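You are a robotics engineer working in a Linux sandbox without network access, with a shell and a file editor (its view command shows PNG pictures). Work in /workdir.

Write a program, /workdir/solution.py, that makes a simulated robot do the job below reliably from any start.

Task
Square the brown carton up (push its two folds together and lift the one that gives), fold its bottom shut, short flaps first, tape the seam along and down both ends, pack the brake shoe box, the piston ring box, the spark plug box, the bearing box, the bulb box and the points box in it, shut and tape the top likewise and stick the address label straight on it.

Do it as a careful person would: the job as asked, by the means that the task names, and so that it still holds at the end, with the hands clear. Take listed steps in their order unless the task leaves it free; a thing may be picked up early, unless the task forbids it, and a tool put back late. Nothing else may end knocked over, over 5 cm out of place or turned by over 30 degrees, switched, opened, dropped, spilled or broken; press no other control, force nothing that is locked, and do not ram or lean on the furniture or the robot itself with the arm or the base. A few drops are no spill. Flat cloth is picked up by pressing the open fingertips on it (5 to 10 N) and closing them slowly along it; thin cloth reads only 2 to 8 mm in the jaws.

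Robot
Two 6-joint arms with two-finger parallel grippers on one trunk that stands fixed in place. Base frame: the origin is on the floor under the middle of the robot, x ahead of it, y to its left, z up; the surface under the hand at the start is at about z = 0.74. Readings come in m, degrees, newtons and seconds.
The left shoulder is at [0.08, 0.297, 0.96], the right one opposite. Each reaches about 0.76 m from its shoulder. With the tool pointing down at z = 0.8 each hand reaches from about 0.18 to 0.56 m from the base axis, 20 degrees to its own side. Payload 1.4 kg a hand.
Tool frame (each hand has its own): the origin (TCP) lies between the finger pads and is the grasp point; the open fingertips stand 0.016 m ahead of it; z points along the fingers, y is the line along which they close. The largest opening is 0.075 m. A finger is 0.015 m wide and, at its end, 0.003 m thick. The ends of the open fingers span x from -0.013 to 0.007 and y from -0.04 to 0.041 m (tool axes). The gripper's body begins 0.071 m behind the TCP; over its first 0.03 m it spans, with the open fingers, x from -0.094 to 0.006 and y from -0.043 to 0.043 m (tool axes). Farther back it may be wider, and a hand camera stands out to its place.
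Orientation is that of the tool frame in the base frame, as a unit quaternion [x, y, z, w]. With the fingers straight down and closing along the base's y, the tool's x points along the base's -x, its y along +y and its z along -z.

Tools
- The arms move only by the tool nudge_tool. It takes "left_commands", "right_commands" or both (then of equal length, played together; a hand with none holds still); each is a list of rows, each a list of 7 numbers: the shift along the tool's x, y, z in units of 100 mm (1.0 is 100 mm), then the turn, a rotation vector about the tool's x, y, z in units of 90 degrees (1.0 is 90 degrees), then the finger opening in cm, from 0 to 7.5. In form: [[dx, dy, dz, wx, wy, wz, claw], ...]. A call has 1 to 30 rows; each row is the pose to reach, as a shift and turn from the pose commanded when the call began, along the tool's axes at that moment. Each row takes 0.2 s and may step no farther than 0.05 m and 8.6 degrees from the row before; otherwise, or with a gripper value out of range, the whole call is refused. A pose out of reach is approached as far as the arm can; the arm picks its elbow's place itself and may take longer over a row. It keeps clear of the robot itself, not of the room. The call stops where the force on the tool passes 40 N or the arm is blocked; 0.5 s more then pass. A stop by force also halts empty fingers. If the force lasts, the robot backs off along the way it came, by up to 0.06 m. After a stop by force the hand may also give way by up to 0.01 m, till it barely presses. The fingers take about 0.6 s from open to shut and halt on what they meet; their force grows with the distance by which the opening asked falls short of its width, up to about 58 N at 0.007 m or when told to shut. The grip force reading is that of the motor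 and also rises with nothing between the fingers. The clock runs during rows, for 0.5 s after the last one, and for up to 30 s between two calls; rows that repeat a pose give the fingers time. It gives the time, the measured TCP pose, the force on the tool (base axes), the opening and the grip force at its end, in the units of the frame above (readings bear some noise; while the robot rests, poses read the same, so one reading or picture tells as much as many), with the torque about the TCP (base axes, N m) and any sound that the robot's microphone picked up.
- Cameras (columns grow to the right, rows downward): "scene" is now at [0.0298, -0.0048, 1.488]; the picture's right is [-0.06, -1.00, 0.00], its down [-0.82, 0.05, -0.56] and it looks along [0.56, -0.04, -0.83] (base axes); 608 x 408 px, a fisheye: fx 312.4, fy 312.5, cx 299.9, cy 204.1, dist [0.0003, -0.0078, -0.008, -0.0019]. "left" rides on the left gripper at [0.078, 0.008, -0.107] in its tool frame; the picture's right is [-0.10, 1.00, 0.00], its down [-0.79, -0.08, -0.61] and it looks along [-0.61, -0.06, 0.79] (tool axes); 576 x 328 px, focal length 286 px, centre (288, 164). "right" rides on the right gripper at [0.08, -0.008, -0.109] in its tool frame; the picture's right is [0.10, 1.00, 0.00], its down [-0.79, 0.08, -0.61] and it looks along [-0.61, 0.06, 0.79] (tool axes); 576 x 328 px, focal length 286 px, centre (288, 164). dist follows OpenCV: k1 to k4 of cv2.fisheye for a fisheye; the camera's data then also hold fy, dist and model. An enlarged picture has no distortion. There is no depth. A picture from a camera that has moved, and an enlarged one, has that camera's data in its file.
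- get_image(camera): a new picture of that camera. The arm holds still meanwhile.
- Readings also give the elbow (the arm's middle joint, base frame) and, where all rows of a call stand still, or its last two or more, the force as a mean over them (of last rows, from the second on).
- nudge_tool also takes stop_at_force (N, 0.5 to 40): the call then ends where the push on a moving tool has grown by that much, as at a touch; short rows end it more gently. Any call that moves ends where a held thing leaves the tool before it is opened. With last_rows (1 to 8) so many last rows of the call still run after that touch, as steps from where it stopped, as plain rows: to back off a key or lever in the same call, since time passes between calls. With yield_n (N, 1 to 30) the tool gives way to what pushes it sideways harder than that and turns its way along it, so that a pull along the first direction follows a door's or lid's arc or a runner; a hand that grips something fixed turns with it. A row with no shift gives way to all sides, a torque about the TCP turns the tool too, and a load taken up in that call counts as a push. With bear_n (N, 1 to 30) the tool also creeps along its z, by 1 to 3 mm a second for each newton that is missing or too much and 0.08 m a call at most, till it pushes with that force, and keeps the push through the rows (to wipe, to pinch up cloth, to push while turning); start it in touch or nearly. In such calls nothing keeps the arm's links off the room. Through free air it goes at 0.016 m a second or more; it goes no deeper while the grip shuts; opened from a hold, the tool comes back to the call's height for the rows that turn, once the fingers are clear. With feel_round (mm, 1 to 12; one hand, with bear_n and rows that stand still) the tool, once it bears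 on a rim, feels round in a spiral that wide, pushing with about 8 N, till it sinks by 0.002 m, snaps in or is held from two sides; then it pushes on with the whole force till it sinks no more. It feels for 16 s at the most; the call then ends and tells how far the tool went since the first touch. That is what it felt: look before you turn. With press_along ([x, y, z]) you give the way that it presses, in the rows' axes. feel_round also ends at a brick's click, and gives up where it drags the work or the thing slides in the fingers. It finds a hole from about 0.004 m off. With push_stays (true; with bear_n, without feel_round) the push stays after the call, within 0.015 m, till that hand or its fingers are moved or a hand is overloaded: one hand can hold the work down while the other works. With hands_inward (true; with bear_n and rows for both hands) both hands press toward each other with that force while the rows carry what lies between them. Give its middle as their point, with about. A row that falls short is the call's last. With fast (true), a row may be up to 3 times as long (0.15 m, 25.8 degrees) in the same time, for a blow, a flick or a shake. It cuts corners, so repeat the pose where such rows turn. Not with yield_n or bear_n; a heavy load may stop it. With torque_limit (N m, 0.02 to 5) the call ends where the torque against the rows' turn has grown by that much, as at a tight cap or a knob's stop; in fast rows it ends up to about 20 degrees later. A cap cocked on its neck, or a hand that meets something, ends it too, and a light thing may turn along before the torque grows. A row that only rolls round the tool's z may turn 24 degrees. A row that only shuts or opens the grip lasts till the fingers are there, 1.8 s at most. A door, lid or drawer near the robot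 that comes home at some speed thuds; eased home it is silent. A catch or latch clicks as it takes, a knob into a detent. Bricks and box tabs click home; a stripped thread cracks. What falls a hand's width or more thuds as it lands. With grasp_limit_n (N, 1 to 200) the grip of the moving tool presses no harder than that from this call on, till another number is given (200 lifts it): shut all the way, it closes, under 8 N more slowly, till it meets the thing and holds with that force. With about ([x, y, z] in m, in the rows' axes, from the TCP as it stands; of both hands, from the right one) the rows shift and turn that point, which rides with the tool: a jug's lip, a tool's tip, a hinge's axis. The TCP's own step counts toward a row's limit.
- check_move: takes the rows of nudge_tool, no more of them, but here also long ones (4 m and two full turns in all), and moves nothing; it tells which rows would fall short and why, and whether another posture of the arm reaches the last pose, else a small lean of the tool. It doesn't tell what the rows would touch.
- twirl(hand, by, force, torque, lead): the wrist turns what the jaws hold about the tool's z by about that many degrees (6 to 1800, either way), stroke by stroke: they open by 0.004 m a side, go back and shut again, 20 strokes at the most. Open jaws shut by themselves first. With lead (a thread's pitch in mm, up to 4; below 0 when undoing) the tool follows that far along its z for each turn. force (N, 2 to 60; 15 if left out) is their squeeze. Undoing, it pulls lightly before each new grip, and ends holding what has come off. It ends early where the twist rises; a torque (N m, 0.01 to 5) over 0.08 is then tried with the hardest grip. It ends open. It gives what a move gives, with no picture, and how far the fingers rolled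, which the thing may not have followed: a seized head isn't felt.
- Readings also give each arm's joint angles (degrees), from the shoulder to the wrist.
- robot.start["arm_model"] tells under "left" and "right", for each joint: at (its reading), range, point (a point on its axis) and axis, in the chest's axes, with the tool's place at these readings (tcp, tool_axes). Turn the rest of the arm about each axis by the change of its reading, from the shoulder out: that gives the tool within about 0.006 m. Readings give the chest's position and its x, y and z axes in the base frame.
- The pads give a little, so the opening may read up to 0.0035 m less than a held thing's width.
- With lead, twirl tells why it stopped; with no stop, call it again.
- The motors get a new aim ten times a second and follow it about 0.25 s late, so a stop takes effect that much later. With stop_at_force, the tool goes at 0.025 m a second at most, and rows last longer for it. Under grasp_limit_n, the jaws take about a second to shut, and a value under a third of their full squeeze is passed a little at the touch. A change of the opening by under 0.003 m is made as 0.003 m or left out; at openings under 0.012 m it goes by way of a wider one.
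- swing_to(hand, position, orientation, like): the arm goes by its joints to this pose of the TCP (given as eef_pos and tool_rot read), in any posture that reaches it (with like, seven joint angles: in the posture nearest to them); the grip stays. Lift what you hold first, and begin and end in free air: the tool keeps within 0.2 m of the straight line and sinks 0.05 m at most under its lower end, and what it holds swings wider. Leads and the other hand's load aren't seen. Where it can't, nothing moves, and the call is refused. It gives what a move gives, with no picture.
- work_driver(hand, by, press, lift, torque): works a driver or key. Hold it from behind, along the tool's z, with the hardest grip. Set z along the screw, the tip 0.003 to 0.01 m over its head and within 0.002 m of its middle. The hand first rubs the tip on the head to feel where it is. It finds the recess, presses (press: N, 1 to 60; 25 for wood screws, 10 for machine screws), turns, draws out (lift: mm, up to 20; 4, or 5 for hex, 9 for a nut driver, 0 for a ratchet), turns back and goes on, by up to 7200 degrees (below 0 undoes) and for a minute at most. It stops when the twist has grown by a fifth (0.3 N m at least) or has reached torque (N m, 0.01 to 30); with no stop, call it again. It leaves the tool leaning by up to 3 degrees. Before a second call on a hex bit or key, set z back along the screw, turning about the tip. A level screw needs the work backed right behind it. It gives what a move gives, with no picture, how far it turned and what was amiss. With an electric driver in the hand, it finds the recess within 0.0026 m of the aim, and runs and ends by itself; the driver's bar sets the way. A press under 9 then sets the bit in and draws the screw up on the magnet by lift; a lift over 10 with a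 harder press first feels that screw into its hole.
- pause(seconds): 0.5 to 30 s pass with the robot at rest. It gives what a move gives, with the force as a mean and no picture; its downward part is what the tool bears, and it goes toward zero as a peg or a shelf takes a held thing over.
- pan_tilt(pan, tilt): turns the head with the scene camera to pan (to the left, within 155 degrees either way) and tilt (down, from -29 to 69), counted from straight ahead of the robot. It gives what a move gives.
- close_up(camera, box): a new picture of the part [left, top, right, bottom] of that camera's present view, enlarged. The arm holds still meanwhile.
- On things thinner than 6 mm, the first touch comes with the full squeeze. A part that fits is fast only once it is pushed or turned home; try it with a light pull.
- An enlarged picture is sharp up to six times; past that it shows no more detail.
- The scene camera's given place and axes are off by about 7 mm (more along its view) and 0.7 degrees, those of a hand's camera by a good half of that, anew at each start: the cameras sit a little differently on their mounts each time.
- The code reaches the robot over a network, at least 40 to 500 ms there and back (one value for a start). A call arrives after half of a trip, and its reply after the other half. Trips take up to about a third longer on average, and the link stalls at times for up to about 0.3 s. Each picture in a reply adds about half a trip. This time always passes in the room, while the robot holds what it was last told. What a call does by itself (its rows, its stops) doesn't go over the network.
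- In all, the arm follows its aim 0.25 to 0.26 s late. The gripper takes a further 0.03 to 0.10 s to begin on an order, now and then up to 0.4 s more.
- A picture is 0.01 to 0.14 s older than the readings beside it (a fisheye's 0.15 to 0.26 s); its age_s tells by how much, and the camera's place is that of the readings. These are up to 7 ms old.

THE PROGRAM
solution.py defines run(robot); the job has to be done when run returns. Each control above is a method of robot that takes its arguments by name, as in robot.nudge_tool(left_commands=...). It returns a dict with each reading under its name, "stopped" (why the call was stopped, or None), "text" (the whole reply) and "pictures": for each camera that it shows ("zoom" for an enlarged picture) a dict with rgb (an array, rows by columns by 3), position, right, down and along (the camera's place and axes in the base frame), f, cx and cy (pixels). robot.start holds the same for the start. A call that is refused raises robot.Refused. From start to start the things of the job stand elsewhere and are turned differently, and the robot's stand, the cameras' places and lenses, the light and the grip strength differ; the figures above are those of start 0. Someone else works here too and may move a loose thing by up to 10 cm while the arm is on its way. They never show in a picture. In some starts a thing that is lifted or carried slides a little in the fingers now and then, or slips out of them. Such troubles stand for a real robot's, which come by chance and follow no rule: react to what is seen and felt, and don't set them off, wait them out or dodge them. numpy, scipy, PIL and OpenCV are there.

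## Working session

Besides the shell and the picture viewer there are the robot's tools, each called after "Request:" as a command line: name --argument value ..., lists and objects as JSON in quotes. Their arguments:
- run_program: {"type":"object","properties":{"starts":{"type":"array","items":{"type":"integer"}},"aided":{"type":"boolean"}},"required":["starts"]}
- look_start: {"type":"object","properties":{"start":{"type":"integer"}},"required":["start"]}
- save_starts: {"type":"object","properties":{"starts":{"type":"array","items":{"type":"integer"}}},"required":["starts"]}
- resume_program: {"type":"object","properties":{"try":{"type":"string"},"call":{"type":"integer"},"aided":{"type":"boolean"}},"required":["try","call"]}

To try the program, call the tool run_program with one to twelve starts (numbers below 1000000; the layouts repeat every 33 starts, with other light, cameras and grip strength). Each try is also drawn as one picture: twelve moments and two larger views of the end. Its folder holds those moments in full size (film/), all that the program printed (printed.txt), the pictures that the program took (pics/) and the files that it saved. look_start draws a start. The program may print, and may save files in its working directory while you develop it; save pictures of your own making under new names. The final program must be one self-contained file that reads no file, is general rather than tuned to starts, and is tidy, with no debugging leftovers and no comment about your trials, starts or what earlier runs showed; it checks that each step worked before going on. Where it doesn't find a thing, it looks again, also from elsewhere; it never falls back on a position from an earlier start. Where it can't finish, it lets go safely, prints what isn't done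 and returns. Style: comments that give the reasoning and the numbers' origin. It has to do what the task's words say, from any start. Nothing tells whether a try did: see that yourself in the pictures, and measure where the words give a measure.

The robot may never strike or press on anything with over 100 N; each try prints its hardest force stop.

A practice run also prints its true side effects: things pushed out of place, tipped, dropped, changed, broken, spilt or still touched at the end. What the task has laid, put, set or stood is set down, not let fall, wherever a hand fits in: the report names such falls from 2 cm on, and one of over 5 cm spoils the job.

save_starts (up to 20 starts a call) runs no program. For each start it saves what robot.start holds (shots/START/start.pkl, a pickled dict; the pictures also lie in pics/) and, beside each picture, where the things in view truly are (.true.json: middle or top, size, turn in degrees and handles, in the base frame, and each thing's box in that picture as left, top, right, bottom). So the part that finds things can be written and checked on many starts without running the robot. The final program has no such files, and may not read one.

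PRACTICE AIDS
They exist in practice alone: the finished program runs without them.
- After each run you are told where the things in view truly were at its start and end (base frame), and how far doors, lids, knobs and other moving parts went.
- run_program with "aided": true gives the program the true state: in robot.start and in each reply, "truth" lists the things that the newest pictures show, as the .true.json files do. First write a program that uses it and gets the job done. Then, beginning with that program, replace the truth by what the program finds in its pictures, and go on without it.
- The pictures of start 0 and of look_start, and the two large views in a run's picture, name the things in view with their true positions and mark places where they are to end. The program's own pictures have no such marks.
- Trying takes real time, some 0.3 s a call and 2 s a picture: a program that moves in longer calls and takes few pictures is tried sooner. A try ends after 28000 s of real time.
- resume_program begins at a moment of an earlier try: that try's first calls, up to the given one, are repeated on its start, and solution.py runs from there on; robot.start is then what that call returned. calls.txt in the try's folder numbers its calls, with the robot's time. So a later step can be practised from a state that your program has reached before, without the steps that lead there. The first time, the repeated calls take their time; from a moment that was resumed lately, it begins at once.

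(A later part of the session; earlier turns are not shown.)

```bash
cd /workdir/dev; cat ../src/c_view.py ../src/d_things.py
```

```text
# --------------------------------------------------------------------------------------- pictures

# Colours are told apart by log(R/G) and log(G/B), which shade and exposure leave alone. These are
# the ranges (low, high) of the two, measured with the carton's colour balanced to CARD_COLOUR.
CARD_COLOUR, WOOD_COLOUR = vec(0.2, 0.36), vec(0.16, 0.2)
COLOURS = {
    "card": ((0.12, 0.28), (0.28, 0.46)),
    "wood": ((0.1, 0.27), (0.1, 0.28)),
    "grey": ((-0.12, 0.1), (-0.11, 0.17)),
    "blue": ((-3, -0.03), (-3, -0.14)),
    "green": ((-3, -0.14), (0.04, 3)),
    "red": ((0.36, 4), (-0.3, 0.25)),
    "orange": ((0.28, 1.2), (0.27, 4)),
    "yellow": ((-0.1, 0.28), (0.48, 4)),
}


class View:
    """An enlarged picture (a pinhole view), with the camera's mounting error taken out."""

    def __init__(self, picture, mount, cast, shrink=2):
        rgb = cv2.resize(picture["rgb"], None, fx=1 / shrink, fy=1 / shrink,
                         interpolation=cv2.INTER_AREA)
        logs = np.log(cv2.GaussianBlur(rgb.astype(np.float32), (0, 0), 0.7) + 4)
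        self.chroma = logs[..., :2] - logs[..., 1:] - cast
        self.light = logs.mean(-1)
        self.glare = rgb[..., 0] > 243  # the red is cut off there, and with it log(R/G)
        self.white = (rgb.max(-1) > 243) & (rgb.min(-1) > 185)  # too bright to show its colour
        self.shape = self.light.shape
        self.focal = picture["f"] / shrink
        self.middle = vec(picture["cx"], picture["cy"]) / shrink - 0.5
        self.hidden = np.zeros(self.shape, bool)
        self.picture = picture
        self.remount(mount)

    def remount(self, mount):
        """mount: the camera's shift (3 numbers) and turn (3 more) from where it is said to be."""
        given = np.column_stack([self.picture[axis] for axis in ("right", "down", "along")])
        self.position = self.picture["position"] + given @ mount[:3]
        self.axes = given @ turned(mount[3:])

    def project(self, points):
        d = (points - self.position) @ self.axes
        return self.middle + self.focal * d[..., :2] / np.maximum(d[..., 2:], 0.05)

    def locate(self, pixels, height):
        """The points at that height which these pixels show."""
        flat = (pixels - self.middle) / self.focal
        rays = flat @ self.axes[:, :2].T + self.axes[:, 2]
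        return self.position + rays * (height - self.position[2]) / rays[..., 2:]

    def scale(self, points):
        """Pixels per metre at these points."""
        return self.focal / np.maximum((points - self.position) @ self.axes[:, 2], 0.05)

    def brush(self, point, size):
        return np.ones((round(size * self.scale(point)) | 1,) * 2, np.uint8)

    def mask(self, *colours):
        found = np.zeros(self.shape, bool)
        for colour in colours:
            low, high = np.transpose(COLOURS[colour])
            found |= ((self.chroma > low) & (self.chroma < high)).all(-1)
            if colour == "card":
                found |= self.glare & (self.chroma[..., 1] > 0.2) & (self.chroma[..., 1] < high[1])
        return found

    def likeness_to_card(self):
        """From -1 to 1. Shade can shift the table's colour halfway to the carton's, so the line
        between the two is drawn softly, and where the fewest pixels lie."""
        brown, yellowness = self.mask("wood", "card"), self.chroma[..., 1]
        levels = np.arange(0.24, 0.335, 0.01)
        counts = (abs(yellowness[brown][:, None] - levels) < 0.02).sum(0) + 1
        level = levels[np.argmin(counts * (1 + 10 * abs(levels - 0.28)))]
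        likeness = np.where(brown, np.clip((yellowness - level) / 0.05, -1, 1), -1)
        return np.where(self.glare & self.mask("card"), 1, likeness)

    def table_light(self):
        wood = self.light[self.mask("wood")]
        return np.median(wood if len(wood) else self.light)

    def draw(self, parts):
        """The silhouette of a body made of convex parts, each given by its corner points."""
        canvas = np.zeros(self.shape, np.uint8)
        for part in parts:
            hull = cv2.convexHull(np.rint(self.project(part) * 16).astype(np.int32))
            cv2.fillConvexPoly(canvas, hull, 1, shift=4)
        return canvas

    def cover(self, spheres, margin):
        """The pixels that these spheres, grown by a margin, may hide."""
        canvas = np.zeros(self.shape, np.uint8)
        radii = (spheres[:, 3] + margin) * self.scale(spheres[:, :3])
        for pixel, radius in zip(self.project(spheres[:, :3]), radii):
            cv2.circle(canvas, np.rint(pixel).astype(int).tolist(), int(radius), 1, -1)
        return canvas > 0

    def sample(self, image, points):
        """The values of a map of this view at a grid of points."""
        return cv2.remap(image.astype(np.float32), self.project(points).astype(np.float32), None,
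                         cv2.INTER_NEAREST)

    def patches(self, mask, least, most=np.inf):
        """The pixels of each patch of a mask whose area on the table is within these bounds."""
        _, labels = cv2.connectedComponents(mask.astype(np.uint8))
        patches = [np.argwhere(labels == k)[:, ::-1]
                   for k in np.flatnonzero(np.bincount(labels.ravel()) > 30) if k]
        return [patch for patch in patches
                if least < len(patch) / self.scale(self.locate(patch.mean(0), TABLE))**2 < most]

    def fit(self, weights, parts, start, scales, prior=0.0, finest=0.04):
        """Parameters for which the silhouette of parts(parameters) gathers the most weight.

        A pattern search that tries each parameter alone and in pairs, so as not to stall on a
        ridge. With prior, straying from the start costs that share of the area per scale squared.
        """
        weights = weights.astype(np.float32)
        start, scales = np.asarray(start, float), np.asarray(scales, float)
        cost = np.asarray(prior) * self.draw(parts(start)).sum()

        def score(p):
            canvas = self.draw(parts(p))
            gathered = cv2.mean(weights, canvas)[0] * cv2.countNonZero(canvas)
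            return gathered - (cost * ((p - start) / scales)**2).sum()

        single = np.eye(len(start))
        pairs = [a + sign * b for i, a in enumerate(single[:3]) for b in single[i + 1:]
                 for sign in (-1, 1)]
        best, value, size = start, score(start), 1.0
        while size > finest:
            before = value
            for direction, sign in product([*single, *pairs], (-1, 1)):
                while (tried := score(trial := best + sign * size * direction * scales)) > value:
                    best, value = trial, tried
            size *= 1 if value > before + 0.002 * abs(before) else 0.5
        return best, value


# ----------------------------------------------------------------------------------------- things

# The carton, measured between its fold lines: half its length, half its width, its walls' height
# and its flaps' length. Its own x runs across it and its y along the seam.
LONG, SHORT, WALL, FLAP = 0.1115, 0.0765, 0.101, 0.075
CARD = 0.004  # thickness: by so much the short flaps are hinged below the long ones
FOLD = 2 * SHORT - CARD  # from crease to crease of a short wall
SIDES = np.array([X, Y, -X, -Y])  # far, left, near, right while the carton's yaw is 0
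FAR_SIDE, LEFT_SIDE, NEAR_SIDE, RIGHT_SIDE = range(4)

BOXES = {  # colour; length, width and height
    "brake shoe box": ("blue", vec(0.11, 0.052, 0.036)),
    "bulb box": ("grey", vec(0.07, 0.04, 0.038)),
    "spark plug box": ("yellow", vec(0.09, 0.026, 0.026)),
    "points box": ("orange", vec(0.055, 0.038, 0.024)),
    "bearing box": ("green", vec(0.054, 0.054, 0.022)),
    "piston ring box": ("red", vec(0.056, 0.056, 0.018)),
}
GUN, LABEL = "tape gun", "label"
LABEL_HALF, LABEL_HEIGHT = vec(0.057, 0.038, 0), 0.815  # its x points from the free end inwards


@dataclass
class Tube:
    """The carton lying on a long wall. At a rise of 0 degrees it is flat, at 90 it is square."""

    centre: np.ndarray  # of the wall that it lies on, at z = 0
    yaw: float
    rise: float
    taped: bool = False  # its far end is shut
    scales = (0.006, 0.006, 4, 8)

    @property
    def axes(self):
        return rot(Z, self.yaw)

    def at(self, across, along, z):
        return self.centre + self.axes @ vec(across, along, z)

    def numbers(self):
        return np.r_[self.centre[:2], self.yaw, self.rise]

    def having(self, p):
        return replace(self, centre=vec(p[0], p[1], 0), yaw=p[2],
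                       rise=self.rise if self.taped else np.clip(p[3], 0, 150))

    def parts(self):
        layers = ((0, TABLE), (-FOLD * cos(self.rise), TABLE + 2 * CARD + FOLD * sin(self.rise)))
        ends = (-WALL / 2 - FLAP, WALL / 2 + (CARD if self.taped else FLAP))
        return [self.centre + vec(*((x, y + shift, z) for x in ends for y in (-LONG, LONG)
                                    for shift, z in layers)) @ self.axes.T]

    def blocks(self):
        local = self.parts()[0] @ self.axes
        return [Block(self.axes @ local.mean(0), self.axes, np.ptp(local, axis=0) / 2)]


@dataclass
class Carton:
    """The carton standing: inverted, on the edges of its top flaps, or upright on its bottom."""

    centre: np.ndarray  # at z = 0
    yaw: float
    inverted: bool
    flaps: np.ndarray = field(default_factory=lambda: np.zeros(4))  # by side: 0 open, 90 shut
    skew: float = 0.0  # degrees out of square
    taped: bool = False  # its upper end is shut for good
    scales = (0.006, 0.006, 4, 3, 20, 20, 20, 20)

    @property
    def axes(self):
        return rot(Z, self.yaw)

    @property
    def top(self):
        """The height of the long flaps' hinges."""
        return TABLE + WALL + (FLAP + 0.001 if self.inverted else 0.002)

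    def at(self, across, along, above):
        return self.centre + self.axes @ vec(across, along, self.top + above)

    def numbers(self):
        return np.r_[self.centre[:2], self.yaw, self.skew, self.flaps]

    def having(self, p):
        return replace(self, centre=vec(p[0], p[1], 0), yaw=p[2], skew=p[3],
                       flaps=self.flaps if self.taped else np.clip(p[4:], -60, 90))

    def flap(self, side, angle):
        """The middle of a flap's hinge, and as axes its outer normal, hinge and way to its edge."""
        out = self.axes @ SIDES[side]
        along = np.cross(Z, out)
        hinge = self.at(*SIDES[side, :2] * (SHORT, LONG), -CARD * (side % 2))
        return hinge, rot(along, -angle) @ np.column_stack([out, along, Z])

    def blocks(self):
        height = (self.top - TABLE) / 2
        blocks = [Block(self.at(0, 0, -height), self.axes, vec(SHORT, LONG, height))]
        for side, angle in enumerate(self.flaps):
            hinge, axes = self.flap(side, angle)
            half = vec(CARD / 4, (SHORT if side % 2 else LONG) - 0.002, FLAP / 2)
            blocks.append(Block(hinge + axes[:, 2] * FLAP / 2, axes, half))
        return blocks

    def parts(self):
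        shear = np.outer(self.axes[:, 0], self.axes[:, 1]) * sin(self.skew)
        corners = [block.corners() for block in self.blocks()]
        return [points + (points - self.centre) @ shear for points in corners]


@dataclass
class Gun:
    """The tape gun. Its x runs from the handle to the roller and its z along the roll's axle."""

    origin: np.ndarray
    axes: np.ndarray
    HEIGHT = TABLE + 0.029  # of the origin while it lies on its side
    WEIGHT, CENTRE = 4.3, vec(0.04, 0, 0)  # from the joint torques while it is held
    ROLL, ROLL_RADIUS = vec(0.036, 0.01, 0), 0.055
    ROLLER, ROLLER_RADIUS = vec(0.1415, -0.05, 0), 0.012
    HANDLE = 0.025  # its width
    GRIP = vec(-0.05, -0.016, 0)  # on the handle, as near the roll as the fingers can go
    SPHERES = vec(*[(x, -0.016, 0, 0.016) for x in np.linspace(-0.14, -0.04, 6)],
                  *[(*(vec(0.036, 0.01, 0) + 0.029 * heading(a)), 0.028) for a in range(0, 360, 45)],
                  *[(0.1415, -0.05, z, 0.012) for z in (-0.016, 0, 0.016)],
                  *[(0.11, -0.025, z, 0.017) for z in (-0.011, 0.011)])

    @property
    def centre(self):
        return self.at(self.CENTRE)

    def at(self, point):
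        return self.origin + self.axes @ point

    def blocks(self):
        return [Block(self.at(centre), self.axes, vec(*half)) for centre, half in (
            ((-0.0875, -0.016, 0), (0.066, 0.0125, 0.012)), (self.ROLL, (0.05, 0.05, 0.027)),
            ((0.12, -0.035, 0), (0.033, 0.028, 0.027)))]

    def parts(self):
        """What shows red or orange: the handle and the roll."""
        rim = self.ROLL + self.ROLL_RADIUS * rot(Z, np.arange(0, 360, 15))[:, :, 0]
        roll = np.vstack([rim + 0.025 * Z, rim - 0.025 * Z])
        return [self.blocks()[0].corners(), self.origin + roll @ self.axes.T]

    def band(self):
        """The tape, 0.048 wide, on its way from the roll round the roller."""
        rim = self.ROLLER + self.ROLLER_RADIUS * rot(Z, np.arange(0, 360, 45))[:, :, 0]
        edge = np.vstack([rim, self.ROLL + self.ROLL_RADIUS * X])
        return self.origin + np.vstack([edge + 0.024 * Z, edge - 0.024 * Z]) @ self.axes.T

    def points(self):
        return placed(self.SPHERES, self.origin, self.axes)


def lying(point, yaw, half):
    """A block that lies on the table."""
    return Block(vec(point[0], point[1], TABLE + half[2]), rot(Z, yaw), half)


def yaw_of(thing):
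    return bearing(thing.axes[:, 0])


def shifted(before, now, distance=0.012, angle=6, period=180):
    """Whether a thing has left its place by more than two sightings of it differ."""
    return (norm((now.centre - before.centre)[:2]) > distance
            or abs(wrap(yaw_of(now) - yaw_of(before), period)) > angle)


def wall_at(y):
    return Block(vec(0.5, y - 0.2, 1), np.eye(3), vec(1, 0.2, 1))


def feeder_of(label):
    """The feeder under the label: 0.12 square, with the label's near end overhanging by 0.024."""
    return lying(label.centre + 0.026 * label.axes[:, 0], yaw_of(label), vec(0.059, 0.06, 0.0375))
```

```bash
cd /workdir/dev; cat ../src/e_eyes.py; cd ../src; awk 'length>100 {print FILENAME":"FNR":"length}' *.py | tr '\n' ' '
```

```text
# ------------------------------------------------------------------------------------------ sight

HEAD_TILT = 55  # from here the whole table is in view
STATION = 1.1  # this job has so much of the table, from the wall; beyond lie another job's parts
BRIGHT_COLOURS = ("blue", "green", "red", "orange", "yellow")
# The last 0.04 of the shut fingers in tool axes: a wedge, measured in enlarged pictures.
FINGERS = vec(*((x, side * y, z) for z, back, y in ((0, -0.0047, 0.0013), (-0.04, -0.0363, 0.0085))
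                for x in (back, 0.007) for side in (-1, 1)))


def long_way(points):
    """The bearing, within 90 degrees of straight ahead, along which the points spread most."""
    return wrap(bearing(np.linalg.eigh(np.cov(points[:, :2].T))[1][:, 1]), 180)


def top_agrees(view, carton):
    """Lying or standing, the carton has much the same outline. But an open top is as dark as the
    table, card is brighter by 0.4 or more in the logarithm, and a taped seam is orange."""
    corners = np.vstack(carton.parts())
    strip = grid(np.linspace(-0.02, 0.02, 8), np.linspace(-0.07, 0.07, 16), [0]).T @ carton.axes.T
    points = corners.mean(0) * FLAT + corners[:, 2].max() * Z + strip[None]
    shut = np.median(view.sample(view.light, points)) > view.table_light() + 0.25
    if shut and view.sample(view.mask("orange", "yellow"), points).mean() < 0.2:
        return isinstance(carton, Tube)
    return isinstance(carton, Carton) and carton.taped == shut


class Eyes:
    """Finds things with the head camera."""

    def __init__(self, rig):
        self.rig = rig
        self.mount, self.cast = np.zeros(6), np.zeros(2)
        self.pan = self.head = self.edge = self.wall = self.card = None

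    def turn(self, pan):
        if pan != self.pan:
            self.rig.read(self.rig.robot.pan_tilt(pan=pan, tilt=HEAD_TILT))
            self.pan = pan
            self.head = self.rig.robot.get_image(camera="scene")["pictures"]["scene"]

    def seek(self, what, find, *args):
        """What find(*args) finds, if need be with the head turned to either side."""
        for pan in (0, 20, -20):
            self.turn(pan)
            if found := find(*args):
                self.turn(0)
                return found
        self.turn(0)
        raise Trouble(f"{what} is not to be seen")

    def view(self, point, size, shrink=2):
        """An enlarged picture of that size around a point, knowing what the arms hide in it."""
        head = self.head
        ray = point - head["position"]
        aside = vec(ray @ head["right"], ray @ head["down"])
        angle = np.arctan2(norm(aside), ray @ head["along"])  # a fisheye's radius grows with it
        radius = min(size / 2 * head["f"] / norm(ray), 200)
        limits = head["rgb"].shape[1::-1]
        pixel = np.clip(vec(head["cx"], head["cy"]) + head["f"] * angle * unit(aside),
                        radius, vec(*limits) - radius)
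        box = np.r_[pixel - radius, pixel + radius].astype(int).tolist()
        reply = self.rig.read(self.rig.robot.close_up(camera="scene", box=box))
        view = View(reply["pictures"]["zoom"], self.mount, self.cast, shrink)
        for arm in self.rig.arms:
            body = view.cover(arm.spheres(arm.joints, arm.opening), 0.025)
            view.hidden |= body & ~view.mask("card", "wood", *BRIGHT_COLOURS)
        return view

    def balance(self):
        """Find the camera's colour cast: at first as that which gives most pixels the colours of
        the table and the carton, and then more exactly from the carton alone."""
        view = self.view(vec(0.45, 0, TABLE), 0.8)
        table = view.chroma[view.draw(lying((0.46, 0.08), 0, vec(0.16, 0.4, 0)).parts()) > 0][::10]
        casts = grid(*[np.arange(-0.26, 0.265, 0.01)] * 2).T
        wood, card = ((cdist(casts + colour, table) < 0.04).sum(1)
                      for colour in (WOOD_COLOUR, CARD_COLOUR))
        cast = casts[np.argmax(wood * card)]
        for _ in range(4):
            self.cast = self.cast + cast
            view.chroma -= cast
            patches = view.patches(view.mask("card") & (view.light > view.table_light()), 0.002)
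            if not patches:
                return False
            columns, rows = max(patches, key=len).T
            cast = np.median(view.chroma[rows, columns], 0) - CARD_COLOUR
        return True

    def room(self):
        """Find the table's near edge, its right end (a wall) and the standing instruction card."""
        view = self.view(vec(0.45, -0.15, TABLE), 1.0, shrink=1)
        xs, ys = np.arange(0.12, 0.9, 0.002), np.arange(-0.7, 0.4, 0.004)
        points = grid(xs, ys, [TABLE]).T.reshape(len(xs), len(ys), 3)
        light, wood, grey = (view.sample(image, points) for image in
                             (view.light, view.mask("wood"), view.mask("grey")))
        # The floor is wooden too, but the table's edge shows as a step in brightness all along.
        counted = (wood[4:] > 0) & (abs(ys) < 0.4)
        step = np.ma.median(np.ma.array(light[4:] - light[:-4], mask=~counted), 1).filled(0)
        step[(xs[4:] > 0.42) | (counted.sum(1) < 50)] = 0
        self.edge = edge = xs[np.flatnonzero(step > 0.6 * step.max()).max()]
        front = (xs > edge + 0.01) & (xs < edge + 0.09)
        self.wall = ys[np.flatnonzero(wood[front].mean(0) > 0.6).min()]
        # The card is the only grey thing on the table that is over 0.2 wide.
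        grey[xs < edge + 0.3] = grey[xs > edge + 0.58] = grey[:, ys < self.wall + 0.2] = 0
        wide = cv2.morphologyEx(grey, cv2.MORPH_CLOSE, np.ones((5, 9)))
        wide = cv2.morphologyEx(wide, cv2.MORPH_OPEN, np.ones((3, 51)), borderValue=0)
        rows, columns = np.nonzero(wide)
        if not len(rows):
            return False
        foot = columns[rows < rows.min() + 12]
        ends = ys[foot.min()], ys[foot.max()]
        self.card = lying((xs[rows.min()] + 0.1, np.mean(ends)), 0, vec(0.1, np.ptp(ends) / 2, 0.17))
        return True

    def exposure(self, arm, q):
        """How far the line of sight to the fingertips passes from the rest of the arm."""
        tip, body = arm.chain(q)[0][..., None, :], arm.spheres(q, 0)[..., FINGER_SPHERES:, :]
        sight = unit(self.head["position"] - tip)
        return (norm(np.cross(body[..., :3] - tip, sight)) - body[..., 3]).min(-1)

    def fingertip(self, arm):
        """The shut fingertips against the table or the carton: a view and their pixel, or None."""
        if self.exposure(arm, arm.joints) < 0.03:  # the body's corner would be taken for them
            return None
        view = self.view(arm.tip, 0.13, shrink=1)
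        grey = np.clip((0.2 - view.chroma.sum(-1)) / 0.1, -1, 1)  # wood has 0.35, the fingers 0
        wedge = FINGERS @ arm.axes.T

        def tip(p):
            return arm.tip + view.axes[:, :2] @ p

        def around(p):
            return grey * view.cover(np.r_[tip(p), 0][None], 0.022)

        # Uncalibrated, camera and arm together may be 3 cm off, so a coarse search comes first.
        shift = max(grid(*[np.linspace(-0.03, 0.03, 13)] * 2).T,
                    key=lambda p: (around(p) * (view.draw([tip(p) + wedge]) - 0.5)).sum())
        for _ in range(2):
            weights = around(shift)
            shift, score = view.fit(weights, lambda p: [tip(p) + wedge], shift, (0.002, 0.002))
        seen = weights.clip(0).sum()
        return (view, view.project(tip(shift))) if score > 0.9 * seen > 0 else None

    def carton(self, guesses, others=()):
        """The carton, as whichever of the guesses explains the picture best once fitted to it."""
        tumbled = type(guesses[0]) is not type(guesses[-1])
        for size in (0.56, 0.9):
            view = self.view(guesses[0].blocks()[0].centre + 0.02 * Z, size)
            view.hidden |= (view.draw(others) > 0) | view.mask(*BRIGHT_COLOURS)  # tape, boxes
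            if guesses[0].taped:  # it may bear the label
                view.hidden |= view.mask("grey") & (view.draw(guesses[0].parts()) > 0)
            likeness = view.likeness_to_card()
            card = (likeness > 0) & ~view.hidden
            # What the card encloses is its dark inside, the boxes in it or the label.
            view.hidden |= (view.glare | binary_fill_holes(binary_closing(card, iterations=2))) & ~card
            weights = np.where(view.hidden, 0, likeness)
            patches = view.patches(card, 0.0035)
            if not patches:
                continue

            def fitted(guess, rank):
                prior = np.r_[0, 0, 0, 2e-4, [3e-4] * 4][:len(guess.scales)]
                p, score = view.fit(weights, lambda p: guess.having(p).parts(), guess.numbers(),
                                    guess.scales, prior)
                shape = view.draw(guess.having(p).parts())
                area = sum(weights[rows, columns].sum() for columns, rows in map(np.transpose, patches)
                           if len(rows) > 0.2 * shape.sum() or shape[rows, columns].mean() > 0.3)
                quality = score / max(area, (weights * shape).clip(0).sum(), 1)
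                quality -= 0.1 * (tumbled and not top_agrees(view, guess.having(p)))
                return quality - 0.008 * rank, guess.having(p)  # a near tie goes to the likelier

            found = [fitted(guess, rank) for rank, guess in enumerate(guesses)]
            # If it has moved, or may have been turned over, start also from where the colour is.
            if max(f[0] for f in found) < 0.95 or tumbled:
                for (rank, guess), turn in product(enumerate(guesses), (0, -30, 30)):
                    pixels = np.argwhere(view.draw(guess.parts()))[:, ::-1].mean(0)
                    now, before = view.locate(vec(np.vstack(patches).mean(0), pixels), TABLE + 0.08)
                    found.append(fitted(replace(guess, centre=guess.centre + now - before,
                                                yaw=guess.yaw + turn), rank))
            quality, best = max(found, key=lambda f: f[0])
            if quality > 0.9:
                return best
        return None

    def short_flaps_down(self, carton):
        """For the left flap and the right. The outline doesn't tell, as the camera sees them nearly
        edge on. Shut, they are brighter than the gap between them, by 0.5 or more in the logarithm."""
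        view = self.view(carton.at(0, 0, 0), 0.4)
        square = grid(np.linspace(0, 0.06, 8), np.linspace(-0.015, 0.015, 8), [0]).T @ carton.axes.T
        points = vec(*(carton.at(0, along, -CARD) + square for along in (0, 0.07, -0.07)))
        light = np.median(view.sample(view.light, points), 1)
        return (light[1:] > light[0] + 0.2) & (view.sample(view.mask("card"), points[1:]).mean(1) > 0.6)

    def seam_taped(self, carton):
        """Whether the seam is redder than the card beside it, all along. Even where it glares, the
        tape has 0.07 more in log(R/G)."""
        view = self.view(carton.at(0, 0, 0), 0.4)
        line = carton.at(0, 0, CARD) + np.linspace(-0.09, 0.09, 10)[:, None] * carton.axes[:, 1]
        seam, beside = (
            np.median([view.sample(view.chroma[..., 0], line[None] + side * x * carton.axes[:, 0])
                       for side, x in product((-1, 1), across)], 0)
            for across in ((0.002, 0.007, 0.012), (0.045, 0.05, 0.055)))
        return (seam > beside + 0.035).all()

    def fit_box(self, view, name, guess, in_sight=0.15):
        """A box fitted near a guess, and how well it stands out from the table around it; that
        counts only if such a share of it is in sight."""
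        colour = BOXES[name][0]
        foreign = view.mask("wood", "card", *(c for c in BRIGHT_COLOURS if c != colour))
        if colour in ("orange", "yellow"):  # glare on their tops gives them the carton's colour
            foreign &= ~(view.mask("card") & (view.light > view.table_light() + 0.1))
        foreign = cv2.morphologyEx(foreign.astype(np.uint8), cv2.MORPH_OPEN,
                                   view.brush(guess.centre, 0.004))  # print is not table
        weights = (1.0 - 2 * foreign) * ~view.hidden
        p, _ = view.fit(weights, lambda p: [lying(p, p[2], guess.half).corners()],
                        np.r_[guess.centre[:2], yaw_of(guess)], (0.006, 0.006, 10), prior=1e-4)
        box = lying(p, p[2], guess.half)
        outline = view.draw([box.corners()]) > 0
        around = view.draw([replace(box, half=box.half + 0.006).corners()]) > 0
        inside, around = outline & ~view.hidden, around & ~outline & ~view.hidden
        if (inside.sum() <= in_sight * outline.sum() or not around.any()
                or view.mask(colour)[inside].mean() < 0.12):
            return 0, box
        return weights[inside].mean() - weights[around].clip(0).mean(), box

    def box_in(self, view, name):
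        """The best of the patches that have a box's colour, fitted."""
        colour, size = BOXES[name]
        found = [(0, None)]
        for patch in view.patches(view.mask(colour) & ~view.hidden, 0.0003, most=0.012):
            points = view.locate(patch, TABLE + 0.7 * size[2])
            middle = points.mean(0)
            if (-0.01 < middle[0] - self.edge < 0.55 and middle[1] < self.wall + STATION
                    and self.card.gap(np.r_[middle, 0]) > 0):
                guesses = [lying(middle, long_way(points) + turn, size / 2) for turn in (0, 45, 90)]
                found += [self.fit_box(view, name, guess, in_sight=0.55) for guess in guesses]
        return max(found, key=lambda f: f[0])

    def beside(self, others, point, size):
        """A view in which the carton and the white parts of other things count as hidden."""
        view = self.view(point, size)
        for thing in (self.card, *others):
            colour = "card" if isinstance(thing, (Tube, Carton)) else "grey"
            view.hidden |= view.mask(colour) & (cv2.dilate(view.draw(thing.parts()), None) > 0)
        return view

    def box(self, name, guess, others):
        """A box on the table near where it was, or None."""
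        quality, box = self.fit_box(self.beside(others, guess.centre, 0.22), name, guess)
        if quality < 0.75:
            quality, box = self.box_in(self.beside(others, guess.centre, 0.42), name)
            if quality > 0.6:
                quality, box = self.fit_box(self.beside(others, box.centre, 0.22), name, box)
        return box if quality > 0.6 else None

    def boxes(self, names, others):
        """Those of the named boxes that lie anywhere on the table."""
        views = [self.beside(others, vec(0.5, y, TABLE), 0.6) for y in (0.38, 0.05)]
        found = {}
        for name in names:
            quality, box = max((self.box_in(view, name) for view in views), key=lambda f: f[0])
            if quality > 0.55 and (box := self.box(name, box, others)):
                found[name] = box
        return found

    def gun(self, near):
        """The gun lying on the table. Its roll is the widest patch of red and orange."""
        view = self.view(near, 0.56)
        colour = view.mask("red", "orange")
        depth = cv2.distanceTransform(cv2.dilate(colour.astype(np.uint8), np.ones((3, 3))),
                                      cv2.DIST_L2, 3)
        roll = view.locate(vec(*np.unravel_index(depth.argmax(), depth.shape)[::-1]), Gun.HEIGHT)
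        weights = np.where(view.hidden, 0, 2.0 * colour - 1)

        def posed(p):
            return Gun(vec(p[0], p[1], Gun.HEIGHT) - rot(Z, p[2]) @ Gun.ROLL, rot(Z, p[2]))

        yaw = max(range(-180, 180, 5),
                  key=lambda a: (weights * view.draw(posed((*roll[:2], a)).parts())).sum())
        p, score = view.fit(weights, lambda p: posed(p).parts(), (*roll[:2], yaw), (0.005, 0.005, 3))
        area = view.draw(posed(p).parts())
        return posed(p) if score > max(0.8 * area[~view.hidden].sum(), 0.25 * area.sum()) else None

    def held_gun(self, arm, held):
        """The gun in the hand, in tool axes. It may have swivelled between the pads, and the
        wrist's error shifts it along the seam; its height is known best, and is left as it is.
        What counts is the roller, so only the tape that runs to it is fitted."""
        def posed(p):
            axes = held.axes @ rot(Y, p[1])
            return Gun(held.at(Gun.GRIP + p[0] * Y) - axes @ Gun.GRIP, axes)

        def band(p):
            return [arm.tip + posed(p).band() @ arm.axes.T]

        view = self.view(arm.contact(), 0.24)
        weights = 2.0 * view.mask("orange") - 1
        p = max(grid([0], range(-24, 25, 3)).T, key=lambda p: (weights * view.draw(band(p))).sum())
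        for radius in (0.07, 0.045):
            near = view.cover(np.r_[arm.tip + arm.axes @ posed(p).at(Gun.ROLLER), 0][None], radius)
            p, score = view.fit(weights * near, band, p, (0.005, 2), 2e-3)
        return posed(p) if score > 0.6 * view.draw(band(p))[near].sum() else None

    def clutter(self, known):
        """Blocks round whatever else lies on the left part of the table."""
        view = self.view(vec(0.45, 0.45, TABLE), 0.8)
        own = cv2.dilate(view.draw([part for thing in known for part in thing.parts()]),
                         view.brush(vec(0.45, 0.45, TABLE), 0.025))
        xs, ys = np.arange(self.edge + 0.02, self.edge + 0.45, 0.004), np.arange(0.3, 0.75, 0.004)
        points = grid(xs, ys, [TABLE]).T.reshape(len(xs), len(ys), 3)
        other = view.sample(~(view.mask("wood") | view.hidden | (own > 0)), points).astype(np.uint8)
        other = cv2.dilate(cv2.erode(other, np.ones((2, 2))), np.ones((5, 5)))
        count, labels = cv2.connectedComponents(other)
        ends = [(points[labels == k].min(0), points[labels == k].max(0)) for k in range(1, count)
                if (labels == k).sum() > 60]
        return [lying((low + high) / 2, 0, (high - low) / 2 + 0.025 * Z) for low, high in ends]

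    def label(self, near, height, size=0.3):
        """The label lying level at a height: a patch of its size, brighter than the carton."""
        view = self.view(vec(near[0], near[1], height), size)
        paper = (view.mask("grey") | view.white) & (view.draw(self.card.parts()) == 0)
        found = [(0, None)]

        def posed(p):
            return Block(vec(p[0], p[1], height), rot(Z, p[2]), LABEL_HALF)

        for level in (0.5, 0.7, 0.9):  # log brightness above the table; the paper has 0.9 to 1.2
            bright = paper & (view.light > view.table_light() + level)
            bright = cv2.morphologyEx(bright.astype(np.uint8), cv2.MORPH_CLOSE,
                                      view.brush(near, 0.008)) > 0  # wider than the print
            for patch in view.patches(bright, 0.004, most=0.014):
                points = view.locate(patch, height)
                x, y, _ = points.mean(0)
                if y < self.wall + 0.04 or not 0 < x - self.edge < 0.55:  # the walls are pale too
                    continue
                p, score = view.fit(2.0 * bright - 1, lambda p: [posed(p).corners()],
                                    (x, y, long_way(points)), (0.003, 0.003, 3))
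                found.append((score / max(len(patch), view.draw([posed(p).corners()]).sum()),
                              posed(p)))
        quality, label = max(found, key=lambda f: f[0])
        return label if quality > 0.75 else None


b_arm.py:123:102 b_arm.py:343:102 d_things.py:124:101 e_eyes.py:112:101 e_eyes.py:155:103 e_eyes.py:166:103 e_eyes.py:187:103 e_eyes.py:192:104 e_eyes.py:280:101 f_bench.py:46:102 f_bench.py:228:105 g_boxes.py:49:104 g_boxes.py:113:101 g_boxes.py:134:105 g_boxes.py:144:106 g_boxes.py:164:101 g_boxes.py:206:106 g_boxes.py:207:102 g_boxes.py:213:106 g_boxes.py:241:106 h_carton.py:44:102 h_carton.py:171:101 h_carton.py:198:104 h_carton.py:253:102 h_carton.py:262:103 h_carton.py:277:102 h_carton.py:308:102 h_carton.py:309:106 h_carton.py:316:102 h_carton.py:353:105 h_carton.py:377:103 h_carton.py:393:103 h_carton.py:429:105 h_carton.py:480:104 h_carton.py:489:102 i_tape.py:41:101 i_tape.py:116:103 i_tape.py:222:102 
```

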